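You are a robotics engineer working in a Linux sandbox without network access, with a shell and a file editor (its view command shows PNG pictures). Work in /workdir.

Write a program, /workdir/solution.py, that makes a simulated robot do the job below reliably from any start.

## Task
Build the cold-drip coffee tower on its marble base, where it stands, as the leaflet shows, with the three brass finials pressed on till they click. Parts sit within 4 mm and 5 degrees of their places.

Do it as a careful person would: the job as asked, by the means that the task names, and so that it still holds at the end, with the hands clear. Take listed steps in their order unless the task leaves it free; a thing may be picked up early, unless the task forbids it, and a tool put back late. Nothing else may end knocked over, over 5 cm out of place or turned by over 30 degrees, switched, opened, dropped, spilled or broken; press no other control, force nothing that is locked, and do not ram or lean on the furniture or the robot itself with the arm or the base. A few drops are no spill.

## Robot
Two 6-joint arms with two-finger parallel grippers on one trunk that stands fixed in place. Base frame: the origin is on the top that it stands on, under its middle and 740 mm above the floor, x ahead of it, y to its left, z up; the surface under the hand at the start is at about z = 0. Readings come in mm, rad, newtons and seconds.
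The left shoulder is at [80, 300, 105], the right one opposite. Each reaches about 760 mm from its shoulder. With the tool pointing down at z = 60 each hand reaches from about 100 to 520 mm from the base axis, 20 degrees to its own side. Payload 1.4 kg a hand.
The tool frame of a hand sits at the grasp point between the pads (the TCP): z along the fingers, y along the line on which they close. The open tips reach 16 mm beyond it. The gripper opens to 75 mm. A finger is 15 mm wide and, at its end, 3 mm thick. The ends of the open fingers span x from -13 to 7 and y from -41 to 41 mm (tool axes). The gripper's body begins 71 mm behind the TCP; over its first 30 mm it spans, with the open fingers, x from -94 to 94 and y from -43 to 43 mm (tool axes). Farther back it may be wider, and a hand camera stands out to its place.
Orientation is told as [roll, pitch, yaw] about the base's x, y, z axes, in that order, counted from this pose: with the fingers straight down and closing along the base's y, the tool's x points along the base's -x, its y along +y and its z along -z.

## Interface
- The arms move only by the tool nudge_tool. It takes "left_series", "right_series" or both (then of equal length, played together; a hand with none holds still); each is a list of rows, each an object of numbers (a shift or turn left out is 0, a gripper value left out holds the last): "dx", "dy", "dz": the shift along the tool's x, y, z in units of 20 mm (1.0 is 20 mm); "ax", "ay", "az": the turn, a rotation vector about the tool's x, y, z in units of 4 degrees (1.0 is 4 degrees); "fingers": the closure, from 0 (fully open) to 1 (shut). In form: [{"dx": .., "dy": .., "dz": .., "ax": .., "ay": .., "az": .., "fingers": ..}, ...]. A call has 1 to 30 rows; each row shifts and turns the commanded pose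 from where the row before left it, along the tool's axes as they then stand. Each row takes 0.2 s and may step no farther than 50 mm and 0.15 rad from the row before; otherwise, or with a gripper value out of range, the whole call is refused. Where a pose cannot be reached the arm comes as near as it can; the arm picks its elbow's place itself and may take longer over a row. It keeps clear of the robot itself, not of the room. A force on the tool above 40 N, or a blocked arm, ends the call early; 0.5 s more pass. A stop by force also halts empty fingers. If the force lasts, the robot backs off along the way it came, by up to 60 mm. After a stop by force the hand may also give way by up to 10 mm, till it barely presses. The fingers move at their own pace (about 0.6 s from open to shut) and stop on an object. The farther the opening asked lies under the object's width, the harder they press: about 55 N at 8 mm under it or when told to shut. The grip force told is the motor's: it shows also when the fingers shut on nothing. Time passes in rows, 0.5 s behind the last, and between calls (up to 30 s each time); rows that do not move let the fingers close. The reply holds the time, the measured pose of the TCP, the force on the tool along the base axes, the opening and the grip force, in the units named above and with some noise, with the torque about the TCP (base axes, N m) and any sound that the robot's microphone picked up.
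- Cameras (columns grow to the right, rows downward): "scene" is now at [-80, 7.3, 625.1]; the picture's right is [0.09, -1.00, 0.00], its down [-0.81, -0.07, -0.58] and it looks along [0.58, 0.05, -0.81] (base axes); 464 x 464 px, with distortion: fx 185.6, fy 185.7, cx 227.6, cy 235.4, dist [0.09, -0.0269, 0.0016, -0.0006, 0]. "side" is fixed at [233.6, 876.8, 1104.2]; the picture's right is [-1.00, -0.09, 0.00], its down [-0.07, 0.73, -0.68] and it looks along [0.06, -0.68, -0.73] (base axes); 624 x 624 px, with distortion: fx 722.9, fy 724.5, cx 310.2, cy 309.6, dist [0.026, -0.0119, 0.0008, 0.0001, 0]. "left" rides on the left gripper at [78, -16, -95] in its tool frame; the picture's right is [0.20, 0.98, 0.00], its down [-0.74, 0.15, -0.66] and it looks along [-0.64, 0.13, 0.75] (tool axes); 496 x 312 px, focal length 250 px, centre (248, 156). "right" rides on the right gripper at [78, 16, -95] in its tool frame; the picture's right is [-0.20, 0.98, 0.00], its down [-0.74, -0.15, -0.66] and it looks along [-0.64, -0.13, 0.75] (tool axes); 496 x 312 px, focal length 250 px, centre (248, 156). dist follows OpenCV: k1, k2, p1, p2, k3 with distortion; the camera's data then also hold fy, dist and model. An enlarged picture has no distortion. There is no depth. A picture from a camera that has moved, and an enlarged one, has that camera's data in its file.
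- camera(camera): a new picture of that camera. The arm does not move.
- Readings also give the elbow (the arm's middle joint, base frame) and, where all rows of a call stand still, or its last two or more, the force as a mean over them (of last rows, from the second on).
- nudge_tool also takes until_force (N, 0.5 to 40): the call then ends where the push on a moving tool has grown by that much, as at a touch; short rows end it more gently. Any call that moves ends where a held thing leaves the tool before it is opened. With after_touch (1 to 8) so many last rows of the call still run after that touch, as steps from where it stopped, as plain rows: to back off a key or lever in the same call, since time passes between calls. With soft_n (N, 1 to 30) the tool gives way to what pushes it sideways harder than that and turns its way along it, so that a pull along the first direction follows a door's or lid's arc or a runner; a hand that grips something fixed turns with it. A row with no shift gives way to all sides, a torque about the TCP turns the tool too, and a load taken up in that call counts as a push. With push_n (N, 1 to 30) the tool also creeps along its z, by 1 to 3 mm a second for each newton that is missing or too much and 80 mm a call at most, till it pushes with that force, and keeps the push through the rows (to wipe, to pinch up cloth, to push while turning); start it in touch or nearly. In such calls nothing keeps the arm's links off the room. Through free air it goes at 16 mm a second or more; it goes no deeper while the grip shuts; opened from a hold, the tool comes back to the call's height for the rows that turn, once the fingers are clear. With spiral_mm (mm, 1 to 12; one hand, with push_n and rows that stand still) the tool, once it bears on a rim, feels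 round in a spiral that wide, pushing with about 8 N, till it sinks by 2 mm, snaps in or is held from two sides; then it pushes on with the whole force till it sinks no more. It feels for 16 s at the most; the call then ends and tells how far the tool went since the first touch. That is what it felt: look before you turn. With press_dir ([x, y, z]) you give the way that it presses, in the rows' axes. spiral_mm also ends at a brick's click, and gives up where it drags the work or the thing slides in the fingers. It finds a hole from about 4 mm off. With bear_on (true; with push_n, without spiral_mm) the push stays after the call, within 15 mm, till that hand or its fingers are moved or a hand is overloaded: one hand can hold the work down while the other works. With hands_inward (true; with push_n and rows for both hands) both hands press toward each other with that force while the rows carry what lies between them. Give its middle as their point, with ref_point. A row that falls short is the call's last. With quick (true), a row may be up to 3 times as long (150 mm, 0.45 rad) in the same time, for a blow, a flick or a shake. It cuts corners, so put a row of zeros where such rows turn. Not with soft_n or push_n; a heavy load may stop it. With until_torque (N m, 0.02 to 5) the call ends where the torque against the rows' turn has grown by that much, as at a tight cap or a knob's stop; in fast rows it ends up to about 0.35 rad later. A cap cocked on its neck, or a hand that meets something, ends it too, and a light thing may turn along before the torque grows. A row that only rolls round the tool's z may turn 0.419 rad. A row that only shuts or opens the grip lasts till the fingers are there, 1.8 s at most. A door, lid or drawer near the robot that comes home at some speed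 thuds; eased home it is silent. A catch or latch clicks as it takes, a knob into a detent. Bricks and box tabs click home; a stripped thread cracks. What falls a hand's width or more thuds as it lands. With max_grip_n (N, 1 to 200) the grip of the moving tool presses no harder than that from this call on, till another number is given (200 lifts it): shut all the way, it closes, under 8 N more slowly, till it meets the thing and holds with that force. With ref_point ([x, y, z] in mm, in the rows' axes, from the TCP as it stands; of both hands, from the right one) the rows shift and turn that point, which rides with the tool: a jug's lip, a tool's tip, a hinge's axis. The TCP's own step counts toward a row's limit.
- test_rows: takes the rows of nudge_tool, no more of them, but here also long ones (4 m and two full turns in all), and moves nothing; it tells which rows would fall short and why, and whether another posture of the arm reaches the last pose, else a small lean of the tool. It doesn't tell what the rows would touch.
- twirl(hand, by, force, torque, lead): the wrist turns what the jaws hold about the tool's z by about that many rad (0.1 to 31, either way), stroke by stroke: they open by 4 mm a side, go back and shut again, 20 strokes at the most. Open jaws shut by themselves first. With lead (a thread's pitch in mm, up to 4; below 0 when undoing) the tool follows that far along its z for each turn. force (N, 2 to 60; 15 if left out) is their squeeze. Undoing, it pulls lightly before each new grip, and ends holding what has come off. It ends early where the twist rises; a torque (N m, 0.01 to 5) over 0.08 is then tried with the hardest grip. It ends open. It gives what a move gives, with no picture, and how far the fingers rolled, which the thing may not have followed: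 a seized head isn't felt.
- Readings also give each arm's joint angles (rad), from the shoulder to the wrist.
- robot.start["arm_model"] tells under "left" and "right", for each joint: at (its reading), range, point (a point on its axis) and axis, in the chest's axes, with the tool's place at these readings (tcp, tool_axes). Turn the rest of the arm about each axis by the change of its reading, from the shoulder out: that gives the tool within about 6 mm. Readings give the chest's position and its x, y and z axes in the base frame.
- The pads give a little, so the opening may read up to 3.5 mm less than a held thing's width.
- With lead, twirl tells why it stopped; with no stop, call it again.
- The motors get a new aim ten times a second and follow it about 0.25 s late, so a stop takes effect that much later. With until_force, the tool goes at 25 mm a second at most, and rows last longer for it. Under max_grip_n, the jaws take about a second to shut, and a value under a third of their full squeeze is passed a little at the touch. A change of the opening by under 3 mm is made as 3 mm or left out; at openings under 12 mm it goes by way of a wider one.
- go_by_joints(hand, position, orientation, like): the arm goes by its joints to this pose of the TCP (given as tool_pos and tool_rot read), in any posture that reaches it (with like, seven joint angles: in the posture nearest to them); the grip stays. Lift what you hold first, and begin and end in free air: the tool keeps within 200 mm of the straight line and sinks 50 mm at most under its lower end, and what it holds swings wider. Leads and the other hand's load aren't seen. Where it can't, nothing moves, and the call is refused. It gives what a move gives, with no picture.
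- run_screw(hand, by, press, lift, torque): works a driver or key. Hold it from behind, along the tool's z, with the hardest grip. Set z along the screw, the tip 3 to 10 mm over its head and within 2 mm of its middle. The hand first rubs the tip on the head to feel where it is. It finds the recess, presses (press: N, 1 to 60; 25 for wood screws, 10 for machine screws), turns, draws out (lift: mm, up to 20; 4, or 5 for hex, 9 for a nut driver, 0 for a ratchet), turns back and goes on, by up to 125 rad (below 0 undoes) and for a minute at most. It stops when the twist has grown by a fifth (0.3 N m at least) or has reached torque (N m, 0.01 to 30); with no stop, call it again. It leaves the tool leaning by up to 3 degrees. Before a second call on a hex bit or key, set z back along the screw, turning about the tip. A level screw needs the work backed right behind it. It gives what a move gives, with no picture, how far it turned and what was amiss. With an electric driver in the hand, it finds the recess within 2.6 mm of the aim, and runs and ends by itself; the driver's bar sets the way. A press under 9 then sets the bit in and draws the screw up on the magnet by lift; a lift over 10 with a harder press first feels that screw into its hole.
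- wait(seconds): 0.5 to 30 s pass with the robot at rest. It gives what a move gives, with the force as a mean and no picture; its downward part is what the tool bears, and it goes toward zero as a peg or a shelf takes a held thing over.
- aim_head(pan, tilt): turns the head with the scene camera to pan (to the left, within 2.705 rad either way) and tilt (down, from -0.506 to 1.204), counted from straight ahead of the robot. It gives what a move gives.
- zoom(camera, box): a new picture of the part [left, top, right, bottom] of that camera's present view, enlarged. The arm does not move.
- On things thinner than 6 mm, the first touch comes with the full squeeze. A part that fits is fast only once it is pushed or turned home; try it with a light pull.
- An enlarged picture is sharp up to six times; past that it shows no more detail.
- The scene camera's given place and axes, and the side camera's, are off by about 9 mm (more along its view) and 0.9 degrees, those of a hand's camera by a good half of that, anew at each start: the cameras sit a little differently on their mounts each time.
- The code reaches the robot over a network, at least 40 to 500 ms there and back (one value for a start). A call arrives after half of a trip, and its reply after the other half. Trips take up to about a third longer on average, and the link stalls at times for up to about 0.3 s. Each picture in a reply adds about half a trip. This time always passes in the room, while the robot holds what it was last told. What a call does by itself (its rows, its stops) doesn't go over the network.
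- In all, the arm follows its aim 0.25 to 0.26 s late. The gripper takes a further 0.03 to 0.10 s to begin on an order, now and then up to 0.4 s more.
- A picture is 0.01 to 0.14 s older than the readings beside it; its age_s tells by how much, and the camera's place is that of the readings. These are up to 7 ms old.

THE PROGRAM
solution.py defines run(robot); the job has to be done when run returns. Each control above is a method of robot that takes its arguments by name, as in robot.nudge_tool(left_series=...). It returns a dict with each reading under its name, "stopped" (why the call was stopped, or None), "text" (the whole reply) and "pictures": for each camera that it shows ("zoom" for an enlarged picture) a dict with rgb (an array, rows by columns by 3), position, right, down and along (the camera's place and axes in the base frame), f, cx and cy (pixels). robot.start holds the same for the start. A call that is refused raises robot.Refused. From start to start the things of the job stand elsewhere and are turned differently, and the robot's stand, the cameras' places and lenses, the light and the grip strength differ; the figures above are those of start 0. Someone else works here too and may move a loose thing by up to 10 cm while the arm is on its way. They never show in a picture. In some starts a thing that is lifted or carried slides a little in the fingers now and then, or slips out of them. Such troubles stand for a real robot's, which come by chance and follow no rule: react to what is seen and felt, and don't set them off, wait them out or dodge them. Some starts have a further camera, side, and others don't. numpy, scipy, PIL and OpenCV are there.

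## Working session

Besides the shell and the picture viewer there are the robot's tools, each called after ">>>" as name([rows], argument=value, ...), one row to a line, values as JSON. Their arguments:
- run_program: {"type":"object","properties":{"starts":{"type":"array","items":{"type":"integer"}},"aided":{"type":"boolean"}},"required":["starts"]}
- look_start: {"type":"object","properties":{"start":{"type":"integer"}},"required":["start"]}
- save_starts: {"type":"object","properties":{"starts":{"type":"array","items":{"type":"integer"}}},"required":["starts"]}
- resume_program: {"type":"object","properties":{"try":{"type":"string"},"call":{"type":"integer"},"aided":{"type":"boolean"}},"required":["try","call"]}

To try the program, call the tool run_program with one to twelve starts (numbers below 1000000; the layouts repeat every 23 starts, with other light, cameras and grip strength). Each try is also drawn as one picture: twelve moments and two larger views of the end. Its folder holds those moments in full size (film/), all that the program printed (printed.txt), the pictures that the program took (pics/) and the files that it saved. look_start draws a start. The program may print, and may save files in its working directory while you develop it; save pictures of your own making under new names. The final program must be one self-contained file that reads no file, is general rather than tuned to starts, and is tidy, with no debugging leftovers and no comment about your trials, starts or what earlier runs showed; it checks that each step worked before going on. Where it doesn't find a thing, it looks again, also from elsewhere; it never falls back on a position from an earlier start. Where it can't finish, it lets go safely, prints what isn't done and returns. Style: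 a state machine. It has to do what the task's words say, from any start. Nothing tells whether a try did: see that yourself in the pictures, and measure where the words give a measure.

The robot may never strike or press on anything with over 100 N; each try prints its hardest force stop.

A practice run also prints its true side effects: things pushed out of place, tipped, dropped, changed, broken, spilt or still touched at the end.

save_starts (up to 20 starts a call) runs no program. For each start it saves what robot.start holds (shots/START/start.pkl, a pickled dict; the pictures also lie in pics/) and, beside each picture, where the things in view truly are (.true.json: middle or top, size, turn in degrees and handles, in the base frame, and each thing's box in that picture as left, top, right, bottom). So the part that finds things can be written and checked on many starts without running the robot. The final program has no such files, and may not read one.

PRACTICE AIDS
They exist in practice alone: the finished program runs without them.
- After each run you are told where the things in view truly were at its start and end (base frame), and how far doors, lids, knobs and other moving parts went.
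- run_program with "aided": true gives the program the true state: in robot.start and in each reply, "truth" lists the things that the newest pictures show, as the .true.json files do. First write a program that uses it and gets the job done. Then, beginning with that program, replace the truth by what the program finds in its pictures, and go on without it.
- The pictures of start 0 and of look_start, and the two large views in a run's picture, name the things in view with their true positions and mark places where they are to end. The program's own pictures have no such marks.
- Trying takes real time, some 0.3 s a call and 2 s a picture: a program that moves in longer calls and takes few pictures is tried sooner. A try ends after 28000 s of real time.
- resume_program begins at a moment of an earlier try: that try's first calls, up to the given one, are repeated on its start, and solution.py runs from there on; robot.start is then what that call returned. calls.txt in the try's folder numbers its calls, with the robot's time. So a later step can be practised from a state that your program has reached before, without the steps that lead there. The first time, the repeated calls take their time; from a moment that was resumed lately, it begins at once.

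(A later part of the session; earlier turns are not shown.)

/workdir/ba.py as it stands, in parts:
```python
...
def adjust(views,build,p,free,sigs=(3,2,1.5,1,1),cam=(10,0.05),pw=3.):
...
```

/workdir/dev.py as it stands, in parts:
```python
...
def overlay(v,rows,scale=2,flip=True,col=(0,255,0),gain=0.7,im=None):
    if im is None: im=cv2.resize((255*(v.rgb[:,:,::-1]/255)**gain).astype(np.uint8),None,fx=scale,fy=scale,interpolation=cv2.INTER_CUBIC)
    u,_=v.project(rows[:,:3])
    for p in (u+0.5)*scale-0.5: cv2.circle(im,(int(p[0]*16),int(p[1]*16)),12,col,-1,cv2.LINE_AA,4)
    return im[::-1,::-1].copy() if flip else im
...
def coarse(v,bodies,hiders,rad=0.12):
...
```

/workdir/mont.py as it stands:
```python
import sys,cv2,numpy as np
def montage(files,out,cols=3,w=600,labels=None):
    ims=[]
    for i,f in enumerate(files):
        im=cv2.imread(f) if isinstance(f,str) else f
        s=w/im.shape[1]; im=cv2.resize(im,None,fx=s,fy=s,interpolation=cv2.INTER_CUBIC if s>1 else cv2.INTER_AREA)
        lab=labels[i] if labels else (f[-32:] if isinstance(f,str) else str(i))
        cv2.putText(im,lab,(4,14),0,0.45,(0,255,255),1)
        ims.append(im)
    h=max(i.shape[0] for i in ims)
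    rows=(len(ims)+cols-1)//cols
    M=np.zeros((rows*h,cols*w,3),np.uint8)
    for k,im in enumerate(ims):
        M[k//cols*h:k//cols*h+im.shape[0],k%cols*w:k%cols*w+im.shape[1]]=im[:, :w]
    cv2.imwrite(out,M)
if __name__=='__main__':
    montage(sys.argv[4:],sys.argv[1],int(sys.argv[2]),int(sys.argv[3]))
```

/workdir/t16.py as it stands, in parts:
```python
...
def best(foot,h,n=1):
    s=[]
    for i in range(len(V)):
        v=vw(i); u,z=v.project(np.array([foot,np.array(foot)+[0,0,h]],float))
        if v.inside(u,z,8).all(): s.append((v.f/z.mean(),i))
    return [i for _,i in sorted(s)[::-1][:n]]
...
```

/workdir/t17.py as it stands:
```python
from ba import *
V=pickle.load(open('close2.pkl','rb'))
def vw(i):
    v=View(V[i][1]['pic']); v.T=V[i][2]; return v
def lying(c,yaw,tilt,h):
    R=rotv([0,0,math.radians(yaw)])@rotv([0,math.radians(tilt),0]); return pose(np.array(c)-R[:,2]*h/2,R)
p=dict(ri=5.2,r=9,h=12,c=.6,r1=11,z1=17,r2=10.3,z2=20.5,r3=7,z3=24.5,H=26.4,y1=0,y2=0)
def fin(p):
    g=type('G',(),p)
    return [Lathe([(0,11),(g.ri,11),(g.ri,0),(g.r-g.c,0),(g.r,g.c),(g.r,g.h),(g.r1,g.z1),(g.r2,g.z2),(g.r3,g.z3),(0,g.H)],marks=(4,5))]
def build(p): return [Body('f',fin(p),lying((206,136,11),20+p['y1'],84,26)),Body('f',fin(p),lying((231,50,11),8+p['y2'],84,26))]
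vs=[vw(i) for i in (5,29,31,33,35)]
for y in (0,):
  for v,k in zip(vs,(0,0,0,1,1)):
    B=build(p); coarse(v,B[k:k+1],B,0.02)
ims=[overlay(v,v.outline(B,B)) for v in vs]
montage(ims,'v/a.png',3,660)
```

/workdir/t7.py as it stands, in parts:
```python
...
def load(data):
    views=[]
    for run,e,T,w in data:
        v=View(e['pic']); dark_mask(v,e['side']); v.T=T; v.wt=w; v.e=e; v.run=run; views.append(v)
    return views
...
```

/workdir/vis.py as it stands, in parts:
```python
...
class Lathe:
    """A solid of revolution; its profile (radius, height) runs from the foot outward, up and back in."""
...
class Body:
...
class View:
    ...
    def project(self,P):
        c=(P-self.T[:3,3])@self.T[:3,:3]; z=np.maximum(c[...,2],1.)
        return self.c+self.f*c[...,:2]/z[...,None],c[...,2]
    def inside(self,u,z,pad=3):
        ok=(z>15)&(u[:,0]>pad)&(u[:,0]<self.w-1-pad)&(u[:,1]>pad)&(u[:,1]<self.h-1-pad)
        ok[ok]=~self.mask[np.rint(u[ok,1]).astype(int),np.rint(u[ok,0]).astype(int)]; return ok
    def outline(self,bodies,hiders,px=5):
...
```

View /workdir/v/a.png

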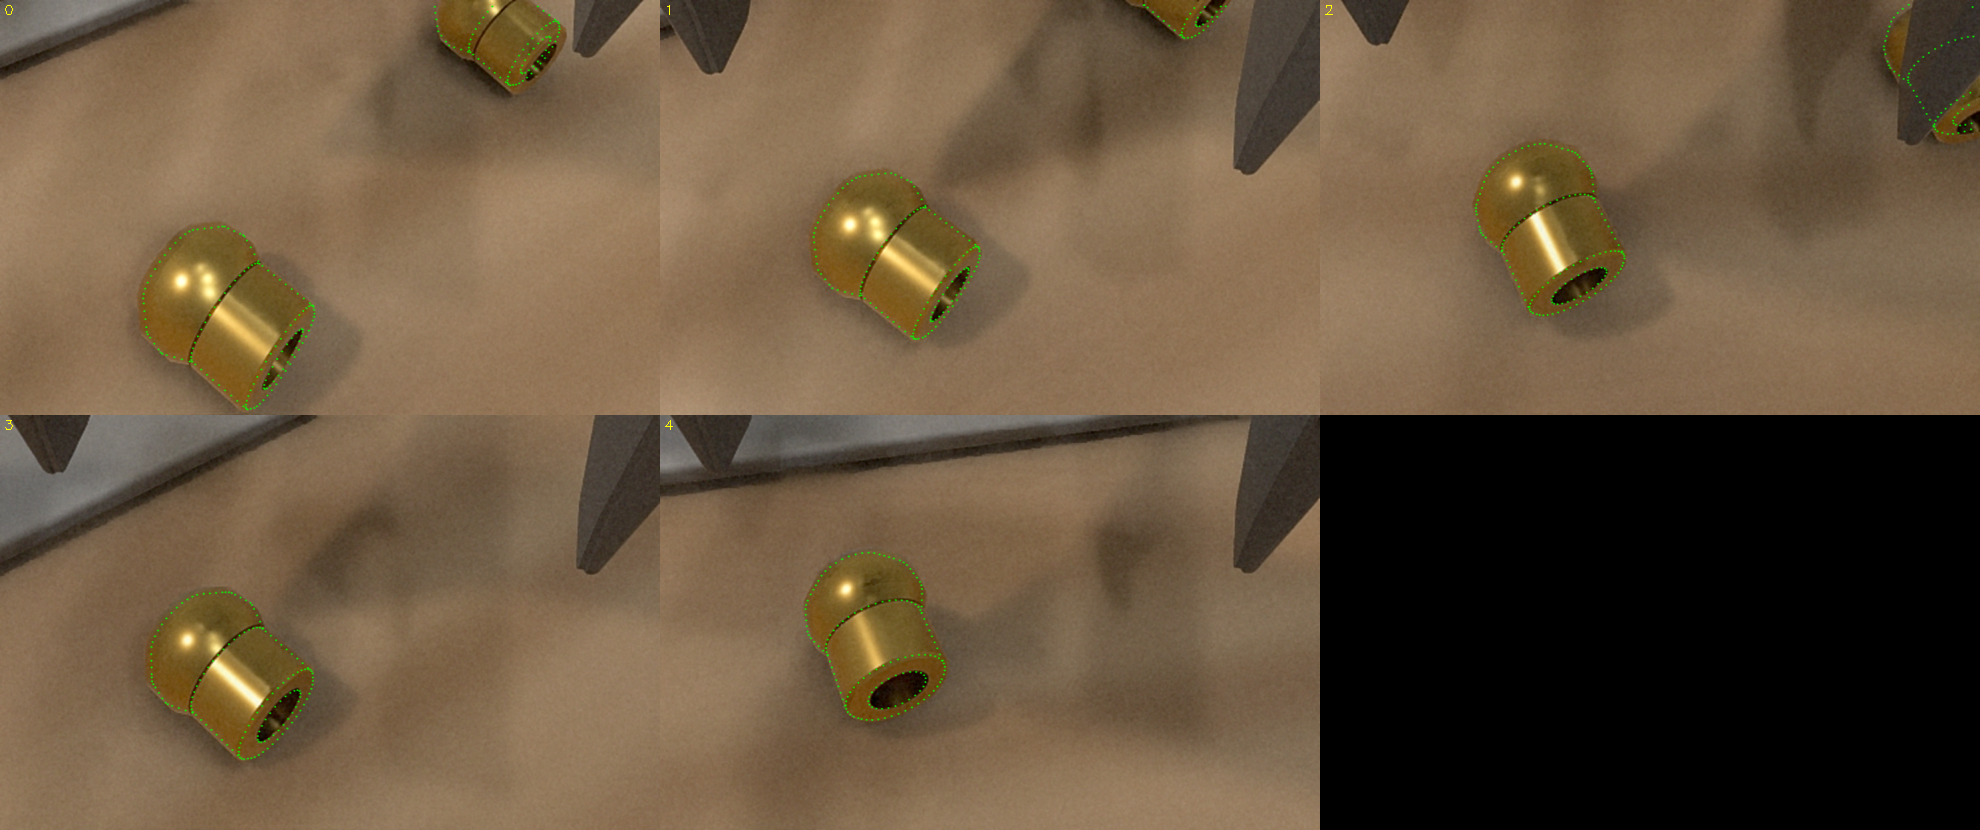

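```bash
cd /workdir && cat >> t17.py <<'E'
adjust(vs,build,p,list(p),sigs=(3,2,2,1.5,1,1),cam=(0.3,0.01),pw=1.)
def G(p): return type('G',(),p)
def run(p,shape,foot,h,idx=None,n=3):
    s=[]
    for i in range(len(V)):
        v=vw(i); u,z=v.project(np.array([foot,np.array(foot)+[0,0,h]],float))
        if v.inside(u,z,8).all(): s.append((v.f/z.mean(),i))
    vs=[vw(i) for _,i in sorted(s)[::-1][:n]]
    b=lambda p:[Body('x',shape(G(p)),at(*foot))]
    for v in vs: B=b(p); coarse(v,B,B,0.012)
    adjust(vs,b,p,list(p),sigs=(4,3,2,1.5,1,1),cam=(0.3,0.01),pw=1.)
    B=b(p); return [overlay(v,v.outline(B,B)) for v in vs[:2]]
ims=run(dict(R=23.5,h=4.5,s=2.4,k=6.5,z=33,c=1.2),lambda g:[Lathe([(0,0),(g.R,0),(g.R,g.h),(g.s,g.h),(g.s,g.z),(g.k,g.z),(g.k,48-g.c),(g.k-g.c,48),(0,48)])],(501,368,8),48)
ims+=run(dict(R=29.5,z0=4,z1=6.5,r=15,ri=11,c=1),lambda g:[Lathe([(0,0),(23.5,0),(23.5,g.z0),(g.R,g.z0),(g.R,g.z1),(g.r,g.z1),(g.r,22-g.c),(g.r-g.c,22),(g.ri,22),(g.ri,8),(0,8)])],(508,-338,8),22)
ims+=run(dict(R=29.5,z0=6,z1=12,c=1,n=5.5,zk=19,k=10,ck=1.5),lambda g:[Lathe([(0,0),(23.5,0),(23.5,g.z0),(g.R,g.z0),(g.R,g.z1-g.c),(g.R-g.c,g.z1),(g.n,g.z1),(g.n,g.zk),(g.k-g.ck,g.zk),(g.k,g.zk+g.ck),(g.k,33-g.ck),(g.k-g.ck,33),(0,33)],marks=(5,11))],(546,-244,8),33)
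ims+=run(dict(R=28,ri=25,z=29,hr=26.5),lambda g:[Lathe([(g.ri,g.z),(g.R,g.z),(g.R,90),(g.ri,90),(g.ri,g.z+.01)]),Lathe([(0,-6),(g.hr,-6),(g.hr,g.z),(0,g.z)])],(508,255,14),90)
ims+=run(dict(R=28,ri=25,z=29,hr=26.5),lambda g:[Lathe([(g.ri,g.z),(g.R,g.z),(g.R,109),(g.ri,109),(g.ri,g.z+.01)]),Lathe([(0,-5),(g.hr,-5),(g.hr,g.z),(0,g.z)])],(508,-160,13),109)
ims+=run(dict(R=36,z1=48,n=24,z2=70,c=26.5,c0=73,c1=86,ni=22),lambda g:[Lathe([(0,0),(g.R,0),(g.R,g.z1),(g.n,g.z2),(g.n,92),(g.ni,92),(g.ni,89)],clear=True),Lathe([(g.n,g.c0),(g.c,g.c0),(g.c,g.c1),(g.n,g.c1),(g.n,g.c0+.01)])],(508,160,8),92)
montage(ims,'v/a.png',4,496)
E
python3 t17.py
```

```text
ri=5.25(0.04) r=9.50(0.02) h=11.47(0.04) c=0.84(0.03) r1=11.05(0.05) z1=15.52(0.20) r2=10.71(0.06) z2=21.49(0.12) r3=7.40(0.15) z3=25.25(0.10) H=26.40(1.00) y1=0.65(0.13) y2=0.35(0.21)
R=23.54(0.04) h=3.07(0.08) s=2.42(0.04) k=6.94(0.06) z=30.37(0.14) c=3.41(0.14)
R=30.53(0.04) z0=5.54(0.06) z1=5.65(0.05) r=15.14(0.05) ri=10.80(0.04) c=1.15(0.10)
R=29.32(0.13) z0=8.35(0.22) z1=16.24(0.42) c=-0.34(1.00) n=6.58(0.39) zk=20.88(1.00) k=9.51(0.10) ck=-0.47(1.00)
R=27.49(1.00) ri=27.58(1.00) z=32.10(1.00) hr=27.01(0.12)
R=27.65(1.00) ri=27.66(1.00) z=33.63(1.00) hr=26.92(0.16)
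R=35.28(0.09) z1=50.60(0.42) n=24.15(0.09) z2=68.86(0.58) c=26.31(0.10) c0=72.22(0.13) c1=85.70(0.08) ni=22.00(0.13)
```

View /workdir/v/a.png

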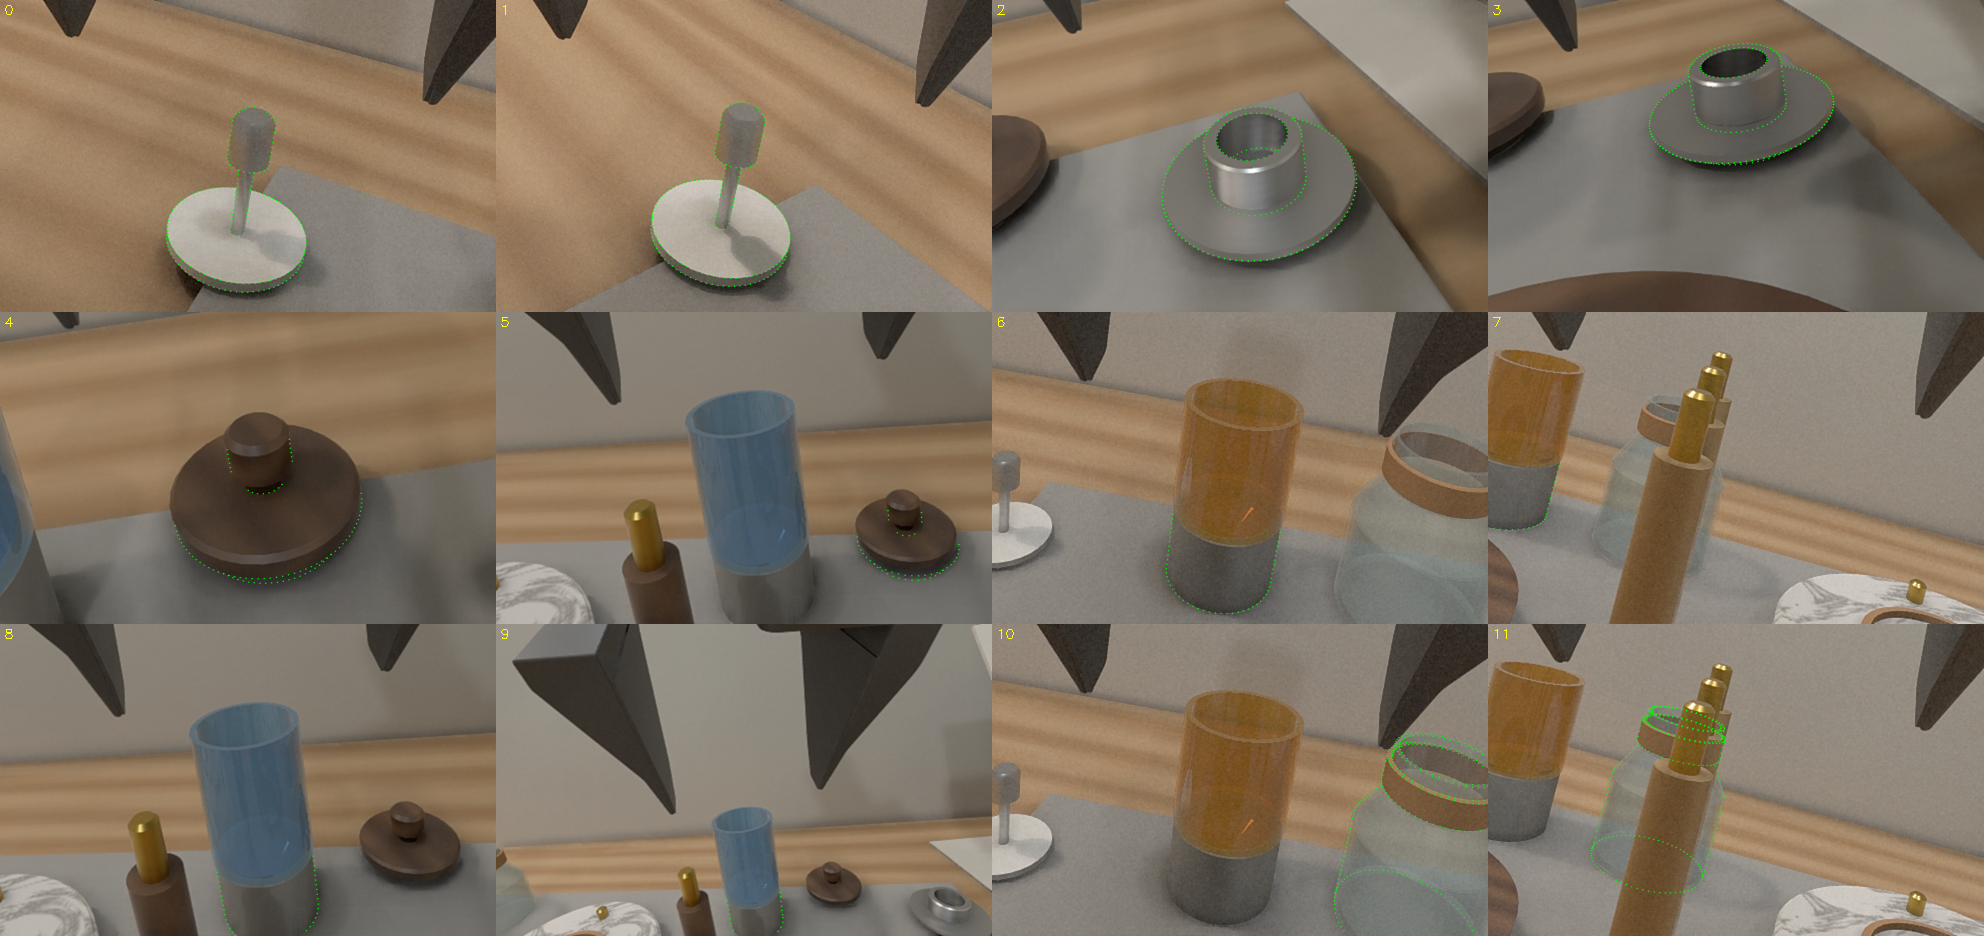

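```bash
cd /workdir && cat > t18.py <<'E'
from dev import *
ims=[];lab=[]
for s in (1,3,4,6,7,8,10,13,15,18,21,32):
    st=pickle.load(open(f'shots/{s}/start.pkl','rb')); best=None
    for name in ('scene','side'):
        if name not in st['pictures']: continue
        v=View(st['pictures'][name])
        c=np.array([400,0,0.]); z=v.project(c[None])[1][0]; sc=v.f/z*((v.T[2,3])/np.linalg.norm(v.T[:3,3]-c))**1.5
        if best is None or sc>best[0]: best=(sc,v,name)
    v=best[1]; X,Y=np.meshgrid(np.arange(850,-100,-2.5),np.arange(800,-800,-2.5),indexing='ij')
    u,_=v.project(np.stack([X,Y,0*X],-1)); im=cv2.remap(v.rgb[:,:,::-1],u.astype(np.float32),None,cv2.INTER_CUBIC)
    for x in range(0,801,100):
        for y in range(-700,701,100): cv2.circle(im,(int((800-y)/2.5),int((850-x)/2.5)),1,(0,255,0) if y and x%500 else (0,0,255),-1)
    ims.append(im); lab.append(f'{s} {best[2]}')
montage(ims,'v/a.png',3,640,lab)
E
python3 t18.py
```

```text
(no output)
```

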